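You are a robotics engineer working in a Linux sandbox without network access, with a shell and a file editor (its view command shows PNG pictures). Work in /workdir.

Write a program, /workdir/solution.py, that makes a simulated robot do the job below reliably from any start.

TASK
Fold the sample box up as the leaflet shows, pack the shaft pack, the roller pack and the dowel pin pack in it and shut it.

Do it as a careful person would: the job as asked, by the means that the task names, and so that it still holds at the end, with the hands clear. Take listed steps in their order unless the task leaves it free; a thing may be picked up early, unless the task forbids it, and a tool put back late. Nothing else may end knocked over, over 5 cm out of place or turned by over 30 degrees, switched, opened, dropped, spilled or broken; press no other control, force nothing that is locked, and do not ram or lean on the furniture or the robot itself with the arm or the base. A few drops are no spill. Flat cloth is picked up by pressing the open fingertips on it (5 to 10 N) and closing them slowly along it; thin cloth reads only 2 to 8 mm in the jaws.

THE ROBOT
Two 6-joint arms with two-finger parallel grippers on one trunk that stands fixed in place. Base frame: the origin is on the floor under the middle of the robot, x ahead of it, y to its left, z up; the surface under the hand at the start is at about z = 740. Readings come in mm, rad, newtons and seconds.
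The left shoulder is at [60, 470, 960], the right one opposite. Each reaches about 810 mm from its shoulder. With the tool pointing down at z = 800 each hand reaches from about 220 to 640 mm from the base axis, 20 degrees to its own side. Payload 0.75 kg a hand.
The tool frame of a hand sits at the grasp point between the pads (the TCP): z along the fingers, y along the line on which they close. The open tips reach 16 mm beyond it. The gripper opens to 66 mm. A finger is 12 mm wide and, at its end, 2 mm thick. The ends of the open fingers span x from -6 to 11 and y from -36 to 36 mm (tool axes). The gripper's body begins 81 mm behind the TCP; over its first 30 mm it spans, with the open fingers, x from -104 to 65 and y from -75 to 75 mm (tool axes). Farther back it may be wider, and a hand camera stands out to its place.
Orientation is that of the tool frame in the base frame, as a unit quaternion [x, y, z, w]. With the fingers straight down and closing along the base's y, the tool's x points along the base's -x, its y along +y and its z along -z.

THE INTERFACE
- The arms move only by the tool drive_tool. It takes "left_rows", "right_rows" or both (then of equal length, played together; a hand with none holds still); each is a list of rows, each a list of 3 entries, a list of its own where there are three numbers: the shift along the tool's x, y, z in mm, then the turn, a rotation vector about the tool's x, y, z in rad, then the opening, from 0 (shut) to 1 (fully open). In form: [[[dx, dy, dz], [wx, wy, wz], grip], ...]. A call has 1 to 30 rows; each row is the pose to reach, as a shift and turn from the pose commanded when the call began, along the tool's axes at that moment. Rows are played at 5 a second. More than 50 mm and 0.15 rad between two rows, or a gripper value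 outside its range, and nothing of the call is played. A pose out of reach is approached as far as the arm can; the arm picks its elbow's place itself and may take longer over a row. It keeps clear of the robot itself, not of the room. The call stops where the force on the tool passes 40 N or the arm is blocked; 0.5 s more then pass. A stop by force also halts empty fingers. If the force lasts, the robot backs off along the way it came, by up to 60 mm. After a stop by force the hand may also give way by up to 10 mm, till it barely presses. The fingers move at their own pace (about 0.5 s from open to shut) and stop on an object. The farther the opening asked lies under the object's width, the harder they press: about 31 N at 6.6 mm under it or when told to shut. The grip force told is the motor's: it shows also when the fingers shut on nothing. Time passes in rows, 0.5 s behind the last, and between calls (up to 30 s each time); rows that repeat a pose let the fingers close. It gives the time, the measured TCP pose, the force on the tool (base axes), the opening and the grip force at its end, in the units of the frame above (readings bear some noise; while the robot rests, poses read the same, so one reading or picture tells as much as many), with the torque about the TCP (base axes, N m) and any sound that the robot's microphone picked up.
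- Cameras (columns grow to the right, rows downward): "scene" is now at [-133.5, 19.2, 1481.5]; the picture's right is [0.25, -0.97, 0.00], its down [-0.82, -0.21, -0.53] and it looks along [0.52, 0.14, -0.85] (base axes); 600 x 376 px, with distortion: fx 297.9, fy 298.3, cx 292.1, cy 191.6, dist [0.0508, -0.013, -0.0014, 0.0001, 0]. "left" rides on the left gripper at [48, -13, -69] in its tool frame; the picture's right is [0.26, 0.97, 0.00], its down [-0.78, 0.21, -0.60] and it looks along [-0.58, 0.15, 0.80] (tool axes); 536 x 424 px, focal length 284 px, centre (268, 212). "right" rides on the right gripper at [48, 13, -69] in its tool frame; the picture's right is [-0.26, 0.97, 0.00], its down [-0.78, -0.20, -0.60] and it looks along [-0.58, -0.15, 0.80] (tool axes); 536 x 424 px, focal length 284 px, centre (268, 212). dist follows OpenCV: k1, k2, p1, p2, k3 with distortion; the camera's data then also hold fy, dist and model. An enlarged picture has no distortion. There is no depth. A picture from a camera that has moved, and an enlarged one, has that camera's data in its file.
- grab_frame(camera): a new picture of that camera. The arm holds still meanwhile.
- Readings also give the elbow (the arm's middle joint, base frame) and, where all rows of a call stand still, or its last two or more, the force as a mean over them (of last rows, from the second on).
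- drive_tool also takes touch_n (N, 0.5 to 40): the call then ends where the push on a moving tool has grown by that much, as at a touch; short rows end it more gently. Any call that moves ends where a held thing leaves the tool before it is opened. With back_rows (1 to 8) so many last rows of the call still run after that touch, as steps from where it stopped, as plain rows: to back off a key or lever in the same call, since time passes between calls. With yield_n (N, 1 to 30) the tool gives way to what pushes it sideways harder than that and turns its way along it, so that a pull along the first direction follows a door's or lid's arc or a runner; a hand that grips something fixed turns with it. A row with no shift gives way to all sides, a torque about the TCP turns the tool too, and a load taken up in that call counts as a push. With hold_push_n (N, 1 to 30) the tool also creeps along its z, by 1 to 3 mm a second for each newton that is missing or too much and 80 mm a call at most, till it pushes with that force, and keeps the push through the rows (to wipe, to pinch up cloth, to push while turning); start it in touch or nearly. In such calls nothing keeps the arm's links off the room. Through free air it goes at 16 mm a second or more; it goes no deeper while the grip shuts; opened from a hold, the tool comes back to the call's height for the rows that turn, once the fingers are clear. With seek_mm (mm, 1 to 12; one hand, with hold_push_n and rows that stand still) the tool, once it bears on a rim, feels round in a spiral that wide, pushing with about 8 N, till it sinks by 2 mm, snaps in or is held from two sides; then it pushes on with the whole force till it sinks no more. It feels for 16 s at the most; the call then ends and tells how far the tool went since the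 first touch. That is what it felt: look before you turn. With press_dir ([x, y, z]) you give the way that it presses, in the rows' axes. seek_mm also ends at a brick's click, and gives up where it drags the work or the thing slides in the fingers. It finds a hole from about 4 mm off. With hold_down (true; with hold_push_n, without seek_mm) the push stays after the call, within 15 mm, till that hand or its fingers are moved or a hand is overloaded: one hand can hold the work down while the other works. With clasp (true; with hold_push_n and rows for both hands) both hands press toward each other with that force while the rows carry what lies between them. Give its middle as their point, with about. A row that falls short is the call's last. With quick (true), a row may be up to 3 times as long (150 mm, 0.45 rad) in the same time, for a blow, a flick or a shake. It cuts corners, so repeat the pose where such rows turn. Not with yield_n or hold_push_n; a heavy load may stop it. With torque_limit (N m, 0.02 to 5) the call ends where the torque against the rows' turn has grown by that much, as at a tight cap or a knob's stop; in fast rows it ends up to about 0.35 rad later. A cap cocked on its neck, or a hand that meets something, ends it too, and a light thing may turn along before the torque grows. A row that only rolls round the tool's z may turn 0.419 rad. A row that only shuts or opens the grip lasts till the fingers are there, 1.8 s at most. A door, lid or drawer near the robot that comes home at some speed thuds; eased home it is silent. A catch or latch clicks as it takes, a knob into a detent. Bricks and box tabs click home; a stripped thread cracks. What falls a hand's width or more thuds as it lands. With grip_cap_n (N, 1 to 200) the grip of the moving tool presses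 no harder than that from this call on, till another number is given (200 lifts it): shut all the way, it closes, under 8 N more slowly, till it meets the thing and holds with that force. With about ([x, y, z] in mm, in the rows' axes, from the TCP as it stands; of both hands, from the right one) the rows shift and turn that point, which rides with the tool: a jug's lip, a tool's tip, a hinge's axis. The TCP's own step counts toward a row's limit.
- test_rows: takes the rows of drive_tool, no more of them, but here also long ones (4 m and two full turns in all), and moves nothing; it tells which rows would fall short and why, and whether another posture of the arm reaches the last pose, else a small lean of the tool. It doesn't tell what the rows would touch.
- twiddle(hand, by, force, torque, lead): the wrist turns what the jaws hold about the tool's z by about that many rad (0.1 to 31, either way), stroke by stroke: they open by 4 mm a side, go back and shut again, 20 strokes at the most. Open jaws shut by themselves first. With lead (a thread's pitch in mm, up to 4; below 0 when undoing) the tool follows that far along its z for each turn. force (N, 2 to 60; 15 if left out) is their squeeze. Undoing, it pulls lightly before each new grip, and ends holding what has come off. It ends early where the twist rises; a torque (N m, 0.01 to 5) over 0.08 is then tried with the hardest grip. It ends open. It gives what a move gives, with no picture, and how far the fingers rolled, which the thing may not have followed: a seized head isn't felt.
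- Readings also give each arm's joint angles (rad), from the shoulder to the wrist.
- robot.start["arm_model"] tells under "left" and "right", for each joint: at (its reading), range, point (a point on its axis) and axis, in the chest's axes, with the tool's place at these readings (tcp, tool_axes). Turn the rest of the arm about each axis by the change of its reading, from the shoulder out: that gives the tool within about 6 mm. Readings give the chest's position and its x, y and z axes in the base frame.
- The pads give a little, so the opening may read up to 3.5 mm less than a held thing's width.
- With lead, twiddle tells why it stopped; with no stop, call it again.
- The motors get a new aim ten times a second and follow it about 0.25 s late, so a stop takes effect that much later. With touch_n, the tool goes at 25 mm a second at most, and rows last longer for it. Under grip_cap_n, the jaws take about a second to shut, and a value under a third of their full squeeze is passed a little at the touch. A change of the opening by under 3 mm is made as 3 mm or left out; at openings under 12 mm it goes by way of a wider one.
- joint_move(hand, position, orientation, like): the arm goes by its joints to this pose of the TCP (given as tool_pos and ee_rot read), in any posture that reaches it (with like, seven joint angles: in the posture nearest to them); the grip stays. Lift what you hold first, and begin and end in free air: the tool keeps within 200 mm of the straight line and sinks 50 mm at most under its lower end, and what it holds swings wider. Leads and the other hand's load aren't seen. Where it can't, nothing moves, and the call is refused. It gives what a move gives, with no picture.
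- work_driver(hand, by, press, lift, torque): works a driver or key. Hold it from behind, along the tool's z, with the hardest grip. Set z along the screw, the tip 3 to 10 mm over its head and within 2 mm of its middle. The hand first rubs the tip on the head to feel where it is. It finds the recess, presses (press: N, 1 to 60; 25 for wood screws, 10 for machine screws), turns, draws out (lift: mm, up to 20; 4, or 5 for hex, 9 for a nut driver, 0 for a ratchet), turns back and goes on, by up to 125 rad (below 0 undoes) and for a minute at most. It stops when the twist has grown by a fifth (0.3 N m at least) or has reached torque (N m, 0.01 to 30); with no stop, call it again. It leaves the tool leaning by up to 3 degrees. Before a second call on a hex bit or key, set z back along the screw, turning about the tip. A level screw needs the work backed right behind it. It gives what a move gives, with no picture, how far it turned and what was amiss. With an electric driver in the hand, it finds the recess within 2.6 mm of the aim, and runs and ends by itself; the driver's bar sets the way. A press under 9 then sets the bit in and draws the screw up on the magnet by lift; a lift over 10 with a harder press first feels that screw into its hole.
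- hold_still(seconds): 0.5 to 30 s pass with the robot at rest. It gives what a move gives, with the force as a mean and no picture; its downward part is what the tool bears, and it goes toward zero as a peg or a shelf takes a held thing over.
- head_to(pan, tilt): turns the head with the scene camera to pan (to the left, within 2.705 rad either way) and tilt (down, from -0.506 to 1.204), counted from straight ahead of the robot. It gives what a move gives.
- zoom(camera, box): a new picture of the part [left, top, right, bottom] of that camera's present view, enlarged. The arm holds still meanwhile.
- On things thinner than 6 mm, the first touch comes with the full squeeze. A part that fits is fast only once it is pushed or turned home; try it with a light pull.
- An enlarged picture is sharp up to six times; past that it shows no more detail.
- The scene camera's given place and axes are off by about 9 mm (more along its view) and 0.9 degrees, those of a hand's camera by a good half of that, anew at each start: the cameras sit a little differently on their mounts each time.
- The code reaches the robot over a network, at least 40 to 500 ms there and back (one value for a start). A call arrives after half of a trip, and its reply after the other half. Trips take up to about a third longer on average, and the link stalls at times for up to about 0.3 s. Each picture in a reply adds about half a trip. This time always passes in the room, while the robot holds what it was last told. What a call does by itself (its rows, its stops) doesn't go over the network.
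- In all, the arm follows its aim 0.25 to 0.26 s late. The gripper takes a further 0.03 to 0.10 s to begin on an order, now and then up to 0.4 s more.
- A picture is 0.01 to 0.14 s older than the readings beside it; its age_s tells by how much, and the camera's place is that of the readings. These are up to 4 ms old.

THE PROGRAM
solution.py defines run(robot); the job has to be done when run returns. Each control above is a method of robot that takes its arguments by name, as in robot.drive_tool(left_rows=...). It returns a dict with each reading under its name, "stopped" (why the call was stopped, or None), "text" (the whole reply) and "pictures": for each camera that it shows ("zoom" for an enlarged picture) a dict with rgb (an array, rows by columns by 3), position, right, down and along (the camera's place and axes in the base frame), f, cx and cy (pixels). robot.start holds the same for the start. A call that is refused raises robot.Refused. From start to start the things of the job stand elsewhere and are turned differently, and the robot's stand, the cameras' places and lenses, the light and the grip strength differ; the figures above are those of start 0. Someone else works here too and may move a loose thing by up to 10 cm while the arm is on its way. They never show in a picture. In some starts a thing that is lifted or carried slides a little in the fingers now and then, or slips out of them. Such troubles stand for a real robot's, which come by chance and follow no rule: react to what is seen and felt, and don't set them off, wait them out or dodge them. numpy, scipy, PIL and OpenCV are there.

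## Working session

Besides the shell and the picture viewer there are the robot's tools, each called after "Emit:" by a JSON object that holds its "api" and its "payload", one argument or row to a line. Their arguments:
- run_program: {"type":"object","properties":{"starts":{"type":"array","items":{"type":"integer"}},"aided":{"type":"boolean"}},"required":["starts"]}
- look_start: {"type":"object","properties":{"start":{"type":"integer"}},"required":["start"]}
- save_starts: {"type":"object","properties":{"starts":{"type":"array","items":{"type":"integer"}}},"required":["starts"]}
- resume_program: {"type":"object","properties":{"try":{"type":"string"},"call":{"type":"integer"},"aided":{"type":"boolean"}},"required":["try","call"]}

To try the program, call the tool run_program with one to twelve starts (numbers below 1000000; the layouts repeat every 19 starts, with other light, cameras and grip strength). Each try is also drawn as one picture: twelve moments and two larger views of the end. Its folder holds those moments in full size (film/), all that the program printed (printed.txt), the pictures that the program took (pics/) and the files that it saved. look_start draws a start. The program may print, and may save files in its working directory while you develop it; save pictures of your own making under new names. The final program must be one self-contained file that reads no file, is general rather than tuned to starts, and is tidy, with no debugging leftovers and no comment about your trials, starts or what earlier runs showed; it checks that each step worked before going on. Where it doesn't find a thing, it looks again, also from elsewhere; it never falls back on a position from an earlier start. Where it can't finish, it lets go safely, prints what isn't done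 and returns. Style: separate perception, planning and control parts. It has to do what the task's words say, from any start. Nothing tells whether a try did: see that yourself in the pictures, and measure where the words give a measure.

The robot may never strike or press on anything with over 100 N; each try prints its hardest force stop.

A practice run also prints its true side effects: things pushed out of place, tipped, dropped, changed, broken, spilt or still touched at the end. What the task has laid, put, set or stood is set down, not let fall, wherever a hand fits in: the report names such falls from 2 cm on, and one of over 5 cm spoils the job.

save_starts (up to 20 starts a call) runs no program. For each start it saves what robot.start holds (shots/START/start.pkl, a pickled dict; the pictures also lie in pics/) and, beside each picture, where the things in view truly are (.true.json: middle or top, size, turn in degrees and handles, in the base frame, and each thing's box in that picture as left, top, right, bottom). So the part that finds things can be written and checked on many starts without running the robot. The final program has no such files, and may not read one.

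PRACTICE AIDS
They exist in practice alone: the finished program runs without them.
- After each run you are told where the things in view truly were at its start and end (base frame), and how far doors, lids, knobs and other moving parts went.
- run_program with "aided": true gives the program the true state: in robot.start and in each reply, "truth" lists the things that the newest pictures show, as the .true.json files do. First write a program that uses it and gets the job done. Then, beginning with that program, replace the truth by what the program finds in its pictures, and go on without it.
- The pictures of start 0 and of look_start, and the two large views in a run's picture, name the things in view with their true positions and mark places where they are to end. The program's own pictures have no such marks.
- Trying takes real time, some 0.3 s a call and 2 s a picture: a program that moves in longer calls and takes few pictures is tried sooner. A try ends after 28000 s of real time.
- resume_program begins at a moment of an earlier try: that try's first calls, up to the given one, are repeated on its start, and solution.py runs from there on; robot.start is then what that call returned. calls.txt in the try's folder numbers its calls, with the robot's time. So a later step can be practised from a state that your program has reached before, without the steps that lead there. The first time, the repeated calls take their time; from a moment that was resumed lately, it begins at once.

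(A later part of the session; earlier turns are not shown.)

```bash
cd /workdir && ls && wc -l src/*.py
```

```text
__pycache__
bak
blank_rect.png
cal14.pkl
cal7.pkl
devdraw.py
devutil.py
dr
dry.py
ed.py
exp.py
exp_data.py
exp_head.py
exp_lift.py
exp_lift2.py
exp_old18.py
exp_seat.py
exp_shut.py
exp_sides.py
exp_stop.py
geo.py
lg
lifts.py
liftstat.py
m.png
mk
mont.py
mv_
pics
runs
seat.py
seg
shots
sm
solution.py
src
start0
t1.py
t10.py
t11.py
t12.py
t13.py
t14.py
t15.py
t16.py
t17.py
t18.py
t19.py
t2.py
t20.py
t21.py
t22.py
t23.py
t3.py
t4.py
t5.py
t6.py
t7.py
t8.py
t9.py
   159 src/base.py
   215 src/control.py
   147 src/dev.py
   109 src/eyes.py
   349 src/hands.py
   316 src/job.py
    14 src/main.py
   108 src/model.py
   297 src/plan.py
   242 src/room.py
   152 src/survey.py
   330 src/vision.py
  2438 total
```

```bash
cd /workdir && cat src/job.py src/main.py mk dr exp.py
```

```text
class Job:
    """The steps of the leaflet, each checked in a picture and repeated where it didn't work."""

    # Camera poses that show the arms' errors: turn from the arm's own direction, tilt, roll and stretch.
    SURVEY = ((0, 0, 0, 520), (-35, 15, 0, 400), (0, 25, -40, 500), (20, -15, -70, 440), (40, 20, 0, 380), (0, 10, 40, 520), (-8, 22, 85, 420))
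    # Where the working hand looks to see a panel: u, v and tilt.
    VIEWS = {"sideR": (90, 20, 10), "sideL": (-90, 20, 10), "earBR": (60, 40, 10), "earBL": (-60, 40, 10), "earFR": (60, -90, 10),
             "earFL": (-60, -90, 10), "inner": (0, -120, 10), "front": (0, -100, 10), "flap": (0, 230, 0), "wingR": (70, 150, 0), "wingL": (-70, 150, 0)}
    FLAT, TRAY = ["sideR", "sideL", "back ears", "front ears", "front"], ["back", "wingR", "wingL", "flap", "packs", "lid"]
    TRIES = 5

    def __init__(self, robot):
        self.robot, self.world = robot, World()
        self.control, self.room = Control(robot, self.world), Room(self.world)
        self.eyes, self.hands = Eyes(robot, self.world, self.control), Hands(self.world, self.control, self.room)
        self.unsurveyed = {hand: list(self.SURVEY) for hand in HANDS}
        self.shapes, self.stowed = [], {}

    def steps(self):
        return {"find the things": self.look_round, "put the packs aside": self.park_packs, "raise the sides": self.raise_sides,
                "fold the ears in": self.fold_ears, "lock the front wall": self.fold_front, "raise the back wall": self.raise_back,
                "fold the wings and the flap": self.fold_lid, "pack the box": self.pack, "shut the lid": self.shut}

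    def look(self, name, **doubts):
        """Fits the box in a picture; where it isn't as expected, finds it with the scene camera first."""
        if not self.eyes.see_box(name, **doubts):
            if not self.eyes.find_box(self.shapes):
                raise Stopped("the box isn't in sight")
            self.eyes.see_box(name, **doubts)

    def inspect(self, panel, **doubts):
        self.hands.stand_back(worker(panel), *self.VIEWS[panel])
        self.look(worker(panel), **doubts)

    def seek_box(self, anywhere):
        """Looks for the box with the head straight ahead, then turned to either side."""
        for pan in (0.0, 0.35, -0.35):
            self.control.call(self.robot.head_to, pan=pan, tilt=1.0)
            if self.eyes.find_box(self.shapes, anywhere or pan != 0):
                return
        raise Stopped("the box isn't in sight")

    def seek_packs(self, names):
        """Looks for packs all over the table: with the scene camera, then with each hand's."""
        missing = self.eyes.see_packs(names)
        for hand in HANDS[::-1]:
            if missing:
                for T in self.room.lookouts(hand):
                    if missing:
                        self.hands.travel(hand, T)
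                        cam = self.eyes.picture(hand)
                        missing = [name for name in missing if not self.eyes.note_pack(cam, name)]
                self.hands.rest(hand)
        if missing:
            raise Stopped(f"the {missing[0]} isn't in sight")

    def look_round(self):
        for hand in HANDS:
            self.hands.rest(hand)
        self.seek_box(anywhere=True)
        self.eyes.see_room()
        for hand in HANDS:
            self.survey(hand)
        self.eyes.see_room()
        self.seek_packs(list(PACKS))

    def survey(self, hand):
        """Looks at the blank from all the postures that can be had, to learn where the hand truly is."""
        for view in list(self.unsurveyed[hand]):
            T = self.room.survey_view(hand, *view)
            if self.room.slack(hand, T) >= 0:
                self.hands.travel(hand, T)
                self.look(hand)
                self.unsurveyed[hand].remove(view)
        self.hands.rest(hand)

    def look_at_pack(self, name):
        """Looks at a pack from close by, till it is well in view; where it isn't there, all over the table."""
        for lengthwise in (1, 1, 0, 0, 1):
            aimed = self.world.packs[name]
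            self.hands.travel("right", self.room.pack_view(aimed, lengthwise))
            pack = self.eyes.note_pack(self.eyes.picture("right"), name)
            if pack and pack.seen > 0.5 and gap(pack.pose, aimed.pose)[0] < 30:
                return
            if not pack:
                self.hands.rest("right")
                self.seek_packs([name])
        raise Stopped(f"the {name} isn't in sight")

    def move_pack(self, name, goal, height):
        """Takes a pack from where it was seen last to the goal, or shoves it to where it can be taken, and looks where it has got to."""
        hands, pack, way = self.hands, self.world.packs[name], self.room.transfer(name, goal, height > 10)
        if way is None:
            if self.room_round(name) > -20:
                raise Stopped(f"the {name} lies badly in the box")
            hand, start, end = self.room.shove(name)
            hands.shove(hand, start, end)
            pack.pose = shift(0.7 * (end - start)[:3, 3]) @ pack.pose
        else:
            take, drawn_in, put, opening = way
            hands.approach("right", take, opening, 1.5, hover=38)
            if self.eyes.still_there(name) and hands.take_pack(take, drawn_in, pack.size[1], height):
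                hands.carry_pack(put, height)
                if (height < WALL or self.eyes.see_box("scene")) and hands.lower_pack(put, height):
                    pack.pose = goal
                else:
                    hands.carry_pack(drawn_in, height)
                    hands.lower_pack(drawn_in, height)
                hands.release_pack(pack.size[1] + 8)
        self.look_at_pack(name)

    def park_packs(self):
        seen = None
        for _ in range(16):
            move = self.room.next_to_park()
            if move is None:
                return
            if move[0] == seen:
                self.move_pack(*move, 48)
            else:
                seen = move[0]
                self.look_at_pack(seen)
        raise Stopped("the packs are still in the way")

    def bring(self, stage):
        """Moves the box, if need be, to where the hands can do this stage."""
        W, flat = self.world, stage in self.FLAT
        if self.room.ease(W.box(), [stage]) >= -2:
            return
        stages = self.FLAT if flat else self.TRAY
        goal, stages = self.room.stand(stages[stages.index(stage):])
        for _ in range(7):
            if self.room.ease(W.box(), stages) >= min(0, self.room.ease(goal, stages) - 6):
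                return
            self.hands.let_go()
            if flat:
                self.hands.drag(goal)
            else:
                self.hands.carry(goal)
            self.hands.stand_back("right", 0, -120)
            self.look("scene")
            self.look("right")
        if self.room.ease(W.box(), [stage]) < -12:
            raise Stopped("the box can't be brought within reach")

    def hold(self, name, panel):
        """Has the other hand hold the blank down for work on this panel."""
        if self.hands.held != name:
            self.hands.let_go()
            self.hands.hold(name)
            self.inspect(panel)

    def lift(self, panel, enough=11):
        """Gets an edge off the table. Too hard a squeeze slides the blank and too light a one slips, so the grip is varied."""
        W, squeeze = self.world, 12 if panel.endswith("R") else 14
        for more, depth in ((0, 2.9), (-1, 2.9), (0, 4.4), (-2, 2.9), (1, 4.4), (2, 2.9)):
            if W.angle(panel) - W.sigma(panel) < enough:
                if self.hands.held == "base front":
                    self.hands.let_go()
                self.hands.lift_edge(panel, squeeze + more, depth)
                self.inspect(panel)
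        if W.angle(panel) - W.sigma(panel) < enough:
            raise Stopped("an edge doesn't come off the table")

    def bend(self, panel, hold, rest, least):
        """Bends a panel up till it stays at the rest angle, or at the least one."""
        W, peak, self.shapes = self.world, peak_for(rest), [{panel: angle} for angle in range(0, 121, 15)]
        for _ in range(4):
            if W.angle(panel) >= least:
                return
            self.bring(panel)
            if hold == "back wall":
                self.hold(hold, panel)
            self.lift(panel)
            self.hold(hold, panel)
            self.hands.push_over(panel, peak)
            self.inspect(panel)
            if W.angle(panel) > 0.6 * rest:
                peak = min(peak + peak_for(rest) - peak_for(W.angle(panel)), 174)
        if W.angle(panel) < least - 4:
            raise Stopped("a panel doesn't stay folded")

    def raise_sides(self):
        self.bring("sideR")
        for hand, other in (HANDS, HANDS[::-1]):
            if len(self.unsurveyed[hand]) > 1:
                self.hands.rest(other)
                self.survey(hand)
        for side in ("sideR", "sideL"):
            self.bend(side, "base front", 94, 82)

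    def fold_ears(self):
        for ear in ("earBL", "earBR", "earFL", "earFR"):
            self.shapes = [{ear: angle} for angle in range(-40, 101, 20)]
            for enough in (72, 72, 60):
                if self.world.angle(ear) < enough:
                    self.bring("back ears" if "B" in ear else "front ears")
                    self.hold("base front" if "B" in ear else "base back", ear)
                    self.hands.fold_ear(ear)
                    self.inspect(ear, ear=ear)
            if self.world.angle(ear) < 60:
                raise Stopped("an ear doesn't stay folded")

    def fold_front(self):
        W, hands, self.shapes = self.world, self.hands, FRONTS
        for _ in range(9):
            if W.angle("front") > 82 and W.angle("top") + W.angle("inner") > 150:
                return W.expect(**{crease: (angle, 0.05) for crease, angle in LOCKED.items()})
            self.bring("front")
            self.hold("base back", "front")
            if W.angle("top") + W.angle("inner") > 45:
                hands.roll_front()
            elif W.angle("front") > 14:
                hands.fold_knee()
            else:
                W.expect(top=(0, 0.05))
                self.lift("inner", 4)
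                hands.curl_front()
            hands.stand_back("right", *self.VIEWS["front"])
            self.look("scene", shapes=FRONTS)
            self.look("right")
        raise Stopped("the tabs don't click into their slots")

    def raise_back(self):
        self.shapes = LIDS
        for _ in range(3):
            self.bring("back")
            self.hold("tray", "flap")
            self.lift("flap")
            self.hands.raise_back()
            self.hands.stand_back("left", 0, 200, 10, 260)
            self.look("left")
            self.look("scene")
            if self.world.angle("back") > 9:
                return
        raise Stopped("the back wall doesn't come up")

    def fold_lid(self):
        for panel, rest, least in (("wingR", 96, 87), ("wingL", 96, 87), ("flap", 65, 55)):
            self.bend(panel, "back wall", rest, least)
        self.hands.let_go()
        self.hands.rest("left")

    def room_round(self, name):
        """How far a pack lies from the nearest wall of the tray; negative where it isn't inside."""
        u, v, _ = apply(inv(self.world.box()), self.world.packs[name].corners()).T
        return min(93.5 - np.abs(u).max(), v.min() + 70, 76 - v.max())

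    def stow(self, name):
        """Lays a pack in its berth. The wings pass close by the shaft's ends, so that is measured against the walls."""
        W = self.world
        for wanted in (8, 8, 6, 4, 3, None):
            self.hands.stand_back("right", 0, -20)
            self.look("right")
            inside = self.room_round(name) > -4
            if inside and name == "shaft pack":
                self.eyes.note_pack(self.eyes.picture("right"), name)
            if self.room_round(name) >= (wanted or 0):
                self.stowed[name] = inv(W.box()) @ W.packs[name].pose
                return
            if wanted:
                if not inside:
                    self.bring("packs")
                    self.bring("lid")
                    self.look_at_pack(name)
                for other, T in self.stowed.items():
                    W.packs[other].pose = W.box() @ T
                self.move_pack(name, berth(W.box(), name), 5 if inside else 76)
        raise Stopped(f"the {name} doesn't get into the box")

    def pack(self):
        self.shapes = LIDS
        for name in PACKS:
            if name not in self.stowed:
                self.stow(name)
        self.hands.press_down(TOP_PRESS, hover=10, force=28)

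    def shut(self):
        W, hands = self.world, self.hands
        for _ in range(4):
            if W.angle("back") + W.angle("lid") > 175:
                return
            self.bring("lid")
            hands.stand_back("right", 0, -60)
            self.look("right")
            if W.angle("back") + W.angle("lid") > 163:
                hands.press_down(LID_PRESS, hover=48, force=6)
            else:
                hands.swing_lid()
                self.look("scene")
                hands.tuck_flap()
                hands.leave_lid()
            for hand in HANDS:
                hands.rest(hand)
            self.look("scene", shapes=LIDS)
        raise Stopped("the lid doesn't stay shut")

    def attempt(self, step):
        """Does a step. After a mishap the hands get clear, look at everything again and take the step up from there."""
        for count in range(self.TRIES):
            try:
                if count:
                    self.start_over()
                return step()
            except (Stopped, self.robot.Refused, np.linalg.LinAlgError) as trouble:
                if count == self.TRIES - 1:
                    raise Stopped(str(trouble)) from None
                print(f"Trying again, since {trouble}.")

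    def start_over(self):
        self.hands.withdraw()
        if self.world.packs:
            self.seek_box(anywhere=False)
            self.eyes.see_packs(list(PACKS))


def run(robot):
    job = Job(robot)
    to_do = job.steps()
    try:
        for name, step in list(to_do.items()):
            job.attempt(step)
            del to_do[name]
        print("The box is folded, packed and shut.")
    except Stopped as trouble:
        print(f"Stopped, since {trouble}. Not done: {', '.join(to_do)}.")
        with contextlib.suppress(Stopped):
            job.hands.withdraw()
#!/usr/bin/env python3
"""mk exp.py [run-number stage]: builds solution.py (with a checkpoint embedded for resume_program)"""
import sys,glob,base64,zlib,pickle,subprocess,os
os.chdir('/workdir')
blob=None
if len(sys.argv)>2:
    f=glob.glob(f'runs/{int(sys.argv[2]):03d}_*/ck_{sys.argv[3]}.pkl'); f=[x for x in f if len(sys.argv)<5 or f'start{sys.argv[4]}/' in x][0]
    raw=open(f,'rb').read(); blob=base64.b64encode(zlib.compress(raw)).decode(); print('resume',os.path.dirname(f),'call',pickle.loads(raw)['n'])
parts=['base','model','vision','survey','eyes','control','plan','room','hands','job','dev']
src=''.join(open(f'src/{p}.py').read() for p in parts if os.path.exists(f'src/{p}.py'))+f'RESUME={blob!r}\n'+open(sys.argv[1]).read()
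open('solution.py','w').write(src); compile(src,'solution.py','exec'); subprocess.run('date')
#!/bin/bash
cd /workdir; echo "$@" | tr ' ' '\n' | OMP_NUM_THREADS=1 xargs -P2 -I{} sh -c 'python3 dry.py {} > /tmp/dry_{}.txt 2>&1'; for s in "$@"; do cat /tmp/dry_$s.txt; done
def run(robot): run_stages(robot)
```

```bash
cd /workdir && cat src/hands.py
```

```text
FREE = np.zeros(3)


def slack(path):
    """The same poses with no push."""
    return [Step(step.pose, force=FREE) for step in path]


class Hands:
    """What the hands can do. Each skill also tells the world what it expects to have changed."""

    def __init__(self, world, control, room):
        self.world, self.control, self.room, self.held = world, control, room, None

    def rise(self, hand, height=105):
        """Lifts the fingertips straight up to this height over the table, if they are lower."""
        C = self.control
        low = TABLE + height - apply(C.goal(hand), (0, 0, TIP))[2]
        if low > 5:
            C.go(hand, Step(force=FREE), raised(C.goal(hand), min(10, low)), raised(C.goal(hand), low), step=45)

    def travel(self, hand, T):
        self.rise(hand)
        self.control.jump(hand, T)

    def rest(self, hand):
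        self.travel(hand, pose(aim(0, 0), (260, -560 * SIDE[hand], 1000)))

    def stand_back(self, hand, u, v, tilt=10, height=180):
        """Stands back toward the hand's own end of the box, with the camera on a place of it."""
        box = self.world.box()
        self.travel(hand, self.room.view(hand, apply(box, (u, v, 0)), box[:3, :3] @ aim(90 * SIDE[hand], tilt), height))
        if self.control.arms[hand].step.width < OPEN:
            self.control.go(hand, Step(width=OPEN))

    def withdraw(self):
        """Gets both hands clear from wherever they are. A pack in the hand is set down first."""
        C = self.control
        if C.carrying and C.arms["right"].width > 12:
            for _ in range(14):
                if C.miss("right")[2] < 9:
                    C.go("right", Step(raised(C.goal("right"), -8), force=FREE), step=8, hold=1)
            self.release_pack(C.arms["right"].width + 12)
        C.carrying = False
        for hand in HANDS + HANDS:
            T, shut = C.tool(hand), C.arms[hand].width < 5
            if apply(T, (0, 0, TIP))[2] < TABLE + 140:
                with contextlib.suppress(Stopped):
                    C.go(hand, Step(T, force=FREE), Step(width=None if shut else OPEN), Step(), Step(), raised(backed(T, 30), 10), step=15, grip_cap_n=200)
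                    self.rise(hand, 160)
        self.let_go()
        for hand in HANDS:
            self.rest(hand)
            C.go(hand, Step(width=OPEN), grip_cap_n=200)

    def approach(self, hand, T, width, within, hover=12):
        """Comes down to just over a pose and lines up there."""
        self.travel(hand, raised(T, 85))
        self.control.go(hand, Step(raised(T, 60), width), raised(T, hover), step=25)
        self.control.settle(hand, within, level=True)

    def press(self, force, width, **places):
        """Sets the fingertips of each hand on the card and presses."""
        C = self.control
        for hand, T in places.items():
            self.travel(hand, raised(T, 95))
        C.play({h: [Step(raised(T, 70), width), raised(T, 15)] for h, T in places.items()})
        C.play({h: [T, Step(force=-force * UP, at=(0, 0, TIP))] for h, T in places.items()}, step=6, hold=1)

    def hold(self, name):
        """Holds the blank down at one of the HOLDS, till let_go."""
        hand, T = HOLDS[name]
        self.press(16, 2, **{hand: self.world.box() @ T})
        self.control.touch(hand)
        self.held = name
        self.world.nudge(2, 0.5)
        if name == "back wall":
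            self.world.expect(back=(0, 0.05), lid=(0, 0.05), base=(self.world.angle("base") + self.world.angle("back"), 4))

    def let_go(self):
        if self.held == "back wall":
            self.rise("left", 180)
            self.world.expect(base=(0, 0.05), back=(self.world.angle("base"), 6), lid=(0, 2))
        if self.held:
            hand, self.held = HOLDS[self.held][0], None
            self.stand_back(hand, 0, -120 if hand == "right" else 40)

    def drag(self, goal):
        """Slides the blank toward a new pose under lightly pressing fingers, as far as they follow it in one go."""
        C, start, force = self.control, self.world.box(), 5.0
        mm, angle = gap(start, goal)
        share = min(1.0, 140 / (mm + 1), 0.45 / (angle + 0.01))
        end = blend(start, goal, share * 1.12)
        grips = self.room.drag_grips(start, end)
        if len(grips) == 1:
            end = pose(start[:3, :3], end[:3, 3])
        self.press(force, OPEN, **{h: start @ G for h, G in grips.items()})
        paths = {}
        for hand, G in grips.items():
            poses = [blend(start, end, t) @ G for t in np.linspace(0, 1, 5)]
            paths[hand] = [Step(b, force=force * (0.25 * unit(b[:3, 3] - a[:3, 3] + 1e-6) - UP)) for a, b in zip(poses, poses[1:])]
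        self.world.place(blend(start, end, 0.88), 5 + 0.1 * mm * share, 3 * (3 - len(grips)))
        C.play(paths, step=10, spin=0.04, hold=1)
        for hand in grips:
            C.settle(hand, within=3, tries=2, level=True)
        eased = {h: pose(C.goal(h)[:3, :3], np.append(C.tool(h)[:2, 3], C.goal(h)[2, 3])) for h in grips}
        C.play({h: [Step(T, force=-force * UP), Step(force=FREE), raised(T, 10), raised(T, 102)] for h, T in eased.items()})

    def carry(self, goal):
        """The right hand takes the tray lightly by its front wall and slides it to a new pose."""
        C, start = self.control, self.world.box()
        self.approach("right", start @ FRONT_GRIP, 40, 2.0, hover=40)
        C.go("right", start @ FRONT_GRIP, Step(width=6), hold=2, step=20)
        grip = inv(start) @ C.tool("right")
        C.go("right", *[blend(start, goal, t) @ FRONT_GRIP for t in np.linspace(0, 1, 5)[1:]], step=15, spin=0.06, hold=1)
        C.settle("right", 3.0, tries=2, level=True)
        self.world.place(C.tool("right") @ inv(grip), 4, 2)
        C.go("right", Step(width=40), Step(), raised(C.goal("right"), 90))

    def lift_edge(self, panel, squeeze, depth):
        """Prises a flat panel's edge off the table: one fingertip stands by the crease, the other squeezes the edge and rises."""
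        C, hand, fork = self.control, worker(panel), Fork(self.world.box(), panel, *LIFTS[panel])

        def anchored():
            return np.append(apply(inv(fork.frame) @ C.tool(hand), fork.finger(-1, C.arms[hand].width))[:2], CARD / 2)

        T = fork.pose(-1, lift_anchor(fork), -1)
        self.approach(hand, T, OPEN, 1.0)
        C.go(hand, T, Step(force=-15 * UP, at=fork.finger(-1)), step=5, hold=1)
        C.touch(hand, fork.finger(-1)[1])
        fork = Fork(self.world.box(), panel, *LIFTS[panel])
        C.go(hand, Step(fork.pose(-1, anchored(), -1), force=-LIFT_PRESS * UP),
             lift_step(fork, anchored(), -1, min(fork.length - anchored()[0], OPEN)), hold=3, grip_cap_n=squeeze)
        fork.frame = fork.frame @ shift(np.clip(anchored()[0] + C.arms[hand].width - fork.length, -6, 6), 0, 0)
        C.go(hand, *lift_path(fork, anchored(), depth), spin=0.09)
        T = C.goal(hand)
        C.go(hand, Step(width=min(C.arms[hand].width + 4, OPEN), force=FREE), raised(T, 3))
        C.go(hand, Step(width=OPEN), backed(T, 25), raised(backed(T, 25), 80), grip_cap_n=200)
        self.world.nudge(3, 2)
        self.world.expect(**{panel: (10, 9)})

    def push_over(self, panel, peak):
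        """Bends a lifted panel far past upright, since the card springs about half the way back."""
        C, W, fork = self.control, self.world, Fork(self.world.box(), panel, *PUSHES[panel])
        path = push_over_path(fork, W.angle(panel), peak)
        self.approach("left", path[0].pose, OPEN, 1.5, hover=25)
        C.go("left", path[0], step=20)
        try:
            C.go("left", *path[1:], step=8, hold=1)
            C.settle("left", 2.0, tries=2)
            if peak > 165 and C.miss("left")[2] < 4:
                C.go("left", Step(force=-6 * UP), hold=1)
        except Strained:
            if gap(C.tool("left"), path[-1].pose)[0] > 25:
                raise
        back = slack(push_over_path(fork, 85, peak)[-2:0:-1])
        C.go("left", *back, raised(back[-1].pose, 70), step=15)
        W.nudge()
        W.expect(**{panel: (rest_after(peak), 5)}, **{ear: (-25, 10) for ear in EARS if PANELS[ear].parent == panel})

    def fold_ear(self, ear):
        C, W, hand, side = self.control, self.world, worker(ear), PANELS[ear].parent
        turn_in, sweep, pinch = ear_paths(W.box(), ear, W.angle(side))
        if W.angle(ear) < 30:
            self.travel(hand, raised(turn_in[0].pose, 95))
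            C.go(hand, Step(raised(turn_in[0].pose, 60), OPEN), turn_in[0], step=25)
            C.go(hand, *turn_in[1:], step=8)
            C.go(hand, *slack(turn_in[-2:2:-1]), raised(turn_in[3].pose, 70), step=25)
        else:
            self.travel(hand, raised(sweep[0].pose, 75))
        C.go(hand, Step(raised(sweep[0].pose, 45), sweep[0].width), sweep[0], step=25)
        C.go(hand, *sweep[1:], step=8)
        C.settle(hand, 2.0, tries=2)
        C.go(hand, *pinch[3:], hold=1)
        C.go(hand, *pinch[::-1], raised(pinch[0].pose, 75), step=15)
        W.nudge()
        W.expect(**{ear: (86, 8), side: (W.angle(side), 3)})

    def wedge(self, hand, path, step):
        """Slides the lower finger in under a lifted edge and along the path."""
        self.approach(hand, path[0].pose, OPEN, 2.0, hover=15)
        self.control.go(hand, path[0], step=20)
        self.control.settle(hand, 1.0)
        self.control.go(hand, *path[1:], step=step)

    def curl_front(self):
        fork = Fork(self.world.box(), "front", 0, 0)
        path = curl_path(fork)
        self.wedge("right", path, 8)
        self.control.go("right", *slack(path[-2:-4:-1]), shift(fork.direction(65 * X_AXIS)) @ path[-3].pose, step=15)
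        self.world.nudge()
        self.world.expect(front=(22, 9), top=(2, 4), inner=(self.world.angle("inner"), 5))

    def fold_knee(self):
        C, fork = self.control, Fork(self.world.box(), "front", 0, 0)
        path = knee_path(fork, self.world.angle("front") + 3)
        self.approach("right", shift(fork.direction(15 * X_AXIS)) @ path[0].pose, path[0].width, 3.0, hover=0)
        C.go("right", *path, step=8)
        C.go("right", Step(force=-7 * UP), hold=1)
        C.go("right", *slack(path[-2:-5:-1]), shift(fork.direction(50 * X_AXIS)) @ path[-4].pose, step=15)
        self.world.nudge()
        self.world.expect(front=(10, 6), top=(6, 8), inner=(80, 12))

    def roll_front(self):
        """Stands the front wall up, rolls the inner wall down behind it and has the left hand seat it."""
        C, W, fork = self.control, self.world, Fork(self.world.box(), "front", ROLL_AT, 0)
        path, heard = roll_path(fork, W.angle("front")), C.clicks
        self.approach("right", shift(fork.direction((50, 0, 25))) @ path[0].pose, OPEN, 3.0, hover=0)
        C.go("right", path[0])
        C.settle("right", 1.0)
        C.go("right", *path[1:], step=8, spin=0.06)
        C.go("right", *[Step(fork.pose(1, (0.5, 0, z), 0, w), w, FREE) for w, z in ((14, 20), (9.5, 17), (5, 14), (5, 12))], hold=2)
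        W.expect(front=(52, 8), top=(30, 12), inner=(82, 12))
        if C.arms["right"].width < 14 and self.seat_front(heard + 2):
            C.go("right", Step(width=OPEN), hold=3, grip_cap_n=200)
            self.rise("right")
            W.expect(**{crease: (angle, 1) for crease, angle in LOCKED.items()})
        else:
            C.go("right", *[Step(step.pose, step.width, FREE) for step in path[-1:-7:-1]], raised(path[-6].pose, 50), step=15, grip_cap_n=200)
        W.nudge(3, 1.5)

    def seat_front(self, clicks):
        """While the right hand pinches the front wall lightly, the left one presses its top down and inward, harder and harder.

        Tells whether the count of clicks was reached."""
        C, box = self.control, self.world.box()
        self.let_go()
        wall, push = apply(inv(box) @ C.tool("right"), (0, 0, TIP))[1], 0.18 * box[:3, 1] - UP
        away = shift(box[:3, :3] @ (0, 88, 14)) @ seat_pose(box, wall)
        self.travel("left", raised(away, 50))
        C.go("left", Step(raised(away, 30), 0), away)
        for offset, pinch in ((-2.6, 3), (-4.8, 2), (0.0, 4)):
            T = seat_pose(box, wall + offset)
            C.go("right", Step(width=0), hold=1, grip_cap_n=14)
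            C.go("left", raised(T, 13))
            C.settle("left", 1.0, level=True)
            C.go("left", T, Step(force=-6 * UP), step=4, hold=1)
            C.go("left", Step(C.tool("left"), force=16 * push), hold=1)
            C.go("right", raised(C.tool("right"), -3), Step(width=13), hold=1)
            C.go("right", Step(width=0), hold=4, grip_cap_n=pinch)
            for force in (22, 26, 29, 33, 42):
                if C.clicks < clicks and gap(C.tool("left"), T)[0] < 12:
                    with contextlib.suppress(Strained):
                        C.go("left", Step(C.tool("left"), force=force * push), hold=3, wary=True)
            C.go("left", Step(force=FREE), backed(raised(C.goal("left"), 8 + T[2, 3] - C.goal("left")[2, 3]), 14))
            if C.clicks >= clicks:
                break
        C.go("left", raised(away, 10))
        self.stand_back("left", 0, 40)
        return C.clicks >= clicks

    def press_down(self, place, hover, force):
        """Presses straight down with the shut right hand, at a pose in the box frame."""
        T = self.world.box() @ place
        self.approach("right", T, 0, 1.0, hover)
        self.control.go("right", T, Step(force=-force * UP, at=(0, 0, TIP)), step=4, hold=1)
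        self.rise("right")
        self.control.go("right", Step(width=OPEN))
        self.world.nudge()

    def raise_back(self):
        fork = Fork(self.world.box(), "back", 0, 0)
        path = back_path(fork)
        self.wedge("left", path, 12)
        out = shift(fork.direction(75 * X_AXIS)) @ path[3].pose
        self.control.go("left", *slack(path[-2:2:-1]), out, raised(out, 130), step=20)
        self.world.nudge(4, 2)
        self.world.expect(back=(20, 10), lid=(0, 3), flap=(self.world.angle("flap"), 8))

    def take_pack(self, T, drawn_in, width, height):
        """From just over a pack: grips it, slides it to where the arm can lift it and lifts it. Tells whether it is in the hand."""
        C, opening = self.control, self.control.arms["right"].step.width
        C.go("right", T, step=12, hold=1)
        if C.miss("right")[2] < 9:
            C.go("right", Step(width=0), hold=5, grip_cap_n=20)
            C.carrying = -6 < C.arms["right"].width - width < 12
        if C.carrying:
            C.go("right", raised(drawn_in, 2), raised(drawn_in, min(height, 15)), raised(drawn_in, height), step=10, hold=1)
        else:
            self.release_pack(opening)
        return C.carrying

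    def carry_pack(self, T, height):
        """Carries the pack at this height to over its place."""
        C = self.control
        C.go("right", *self.room.way_round("right", C.goal("right"), raised(T, height)), step=22, spin=0.09)
        C.settle("right", 1.0, level=True)

    def lower_pack(self, T, height):
        """Lowers the pack from this height till it lies. Where it meets something on the way, lifts it again and tells so."""
        C = self.control
        for level in (42, 10):
            if height > level + 10:
                C.go("right", raised(T, level), step=15, trimmed=level > 10)
                if C.miss("right")[2] > 10:
                    C.go("right", raised(T, height), step=10)
                    return False
        C.settle("right", 1.0, level=True)
        C.go("right", raised(T, -1), step=6, hold=1)
        return True

    def release_pack(self, opening):
        C = self.control
        C.carrying = False
        C.go("right", Step(width=opening), Step(), Step(), raised(C.goal("right"), 100), grip_cap_n=200)

    def shove(self, hand, start, end):
        if hand == "left":
            self.rest("right")
        self.approach(hand, start, 0, 3.0, hover=30)
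        self.control.go(hand, start, end, blend(end, start, 0.2), step=12)
        self.rest(hand)
        self.control.go(hand, Step(width=OPEN))

    def swing_lid(self):
        """The left hand stands the back wall up, leans the lid over the box and stays there."""
        C, section = self.control, Section(self.world.box(), BEHIND)
        path = swing_path(section)
        start = shift(section.box[:3, 1] * 15) @ path[0].pose
        self.travel("left", raised(start, 130))
        C.go("left", Step(raised(start, 40), 0), path[0], step=25)
        C.go("left", *path[1:], step=14)
        C.go("left", *lean_path(section, 2), spin=0.06, hold=1)
        self.world.nudge(3, 1)
        self.world.expect(back=(89, 3), lid=(55, 6))

    def tuck_flap(self):
        """The right hand brings the lid down with its flap inside the front wall, as far as it goes easily."""
        C, section = self.control, Section(self.world.box(), BEFORE)
        path = tuck_path(section)
        self.travel("right", raised(path[0].pose, 55))
        C.go("right", Step(raised(path[0].pose, 20), OPEN), path[0])
        C.settle("right", 1.0)
        C.go("right", *path[1:], step=6, spin=0.06)
        C.go("right", section.step(1, lid_touch(9), 12, 52), section.step(1, lid_touch(9), 10, OPEN), hold=1)
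        C.go("right", section.step(1, lid_touch(5), 12, OPEN), step=4, hold=1)
        self.world.expect(back=(89, 3), lid=(75, 12), flap=(88, 8))
        if C.miss("right")[2] < 11:
            C.go("right", section.step(1, lid_touch(0), 14, OPEN, (0, -2)), step=4, hold=1)
            C.go("right", Step(force=-8 * UP), hold=1)
            self.world.expect(lid=(91, 3), flap=(88, 3))

    def leave_lid(self):
        C = self.control
        T = backed(C.goal("left"), 60)
        C.go("left", Step(force=FREE), T, raised(T, 80))
        self.rise("right", 150)
```

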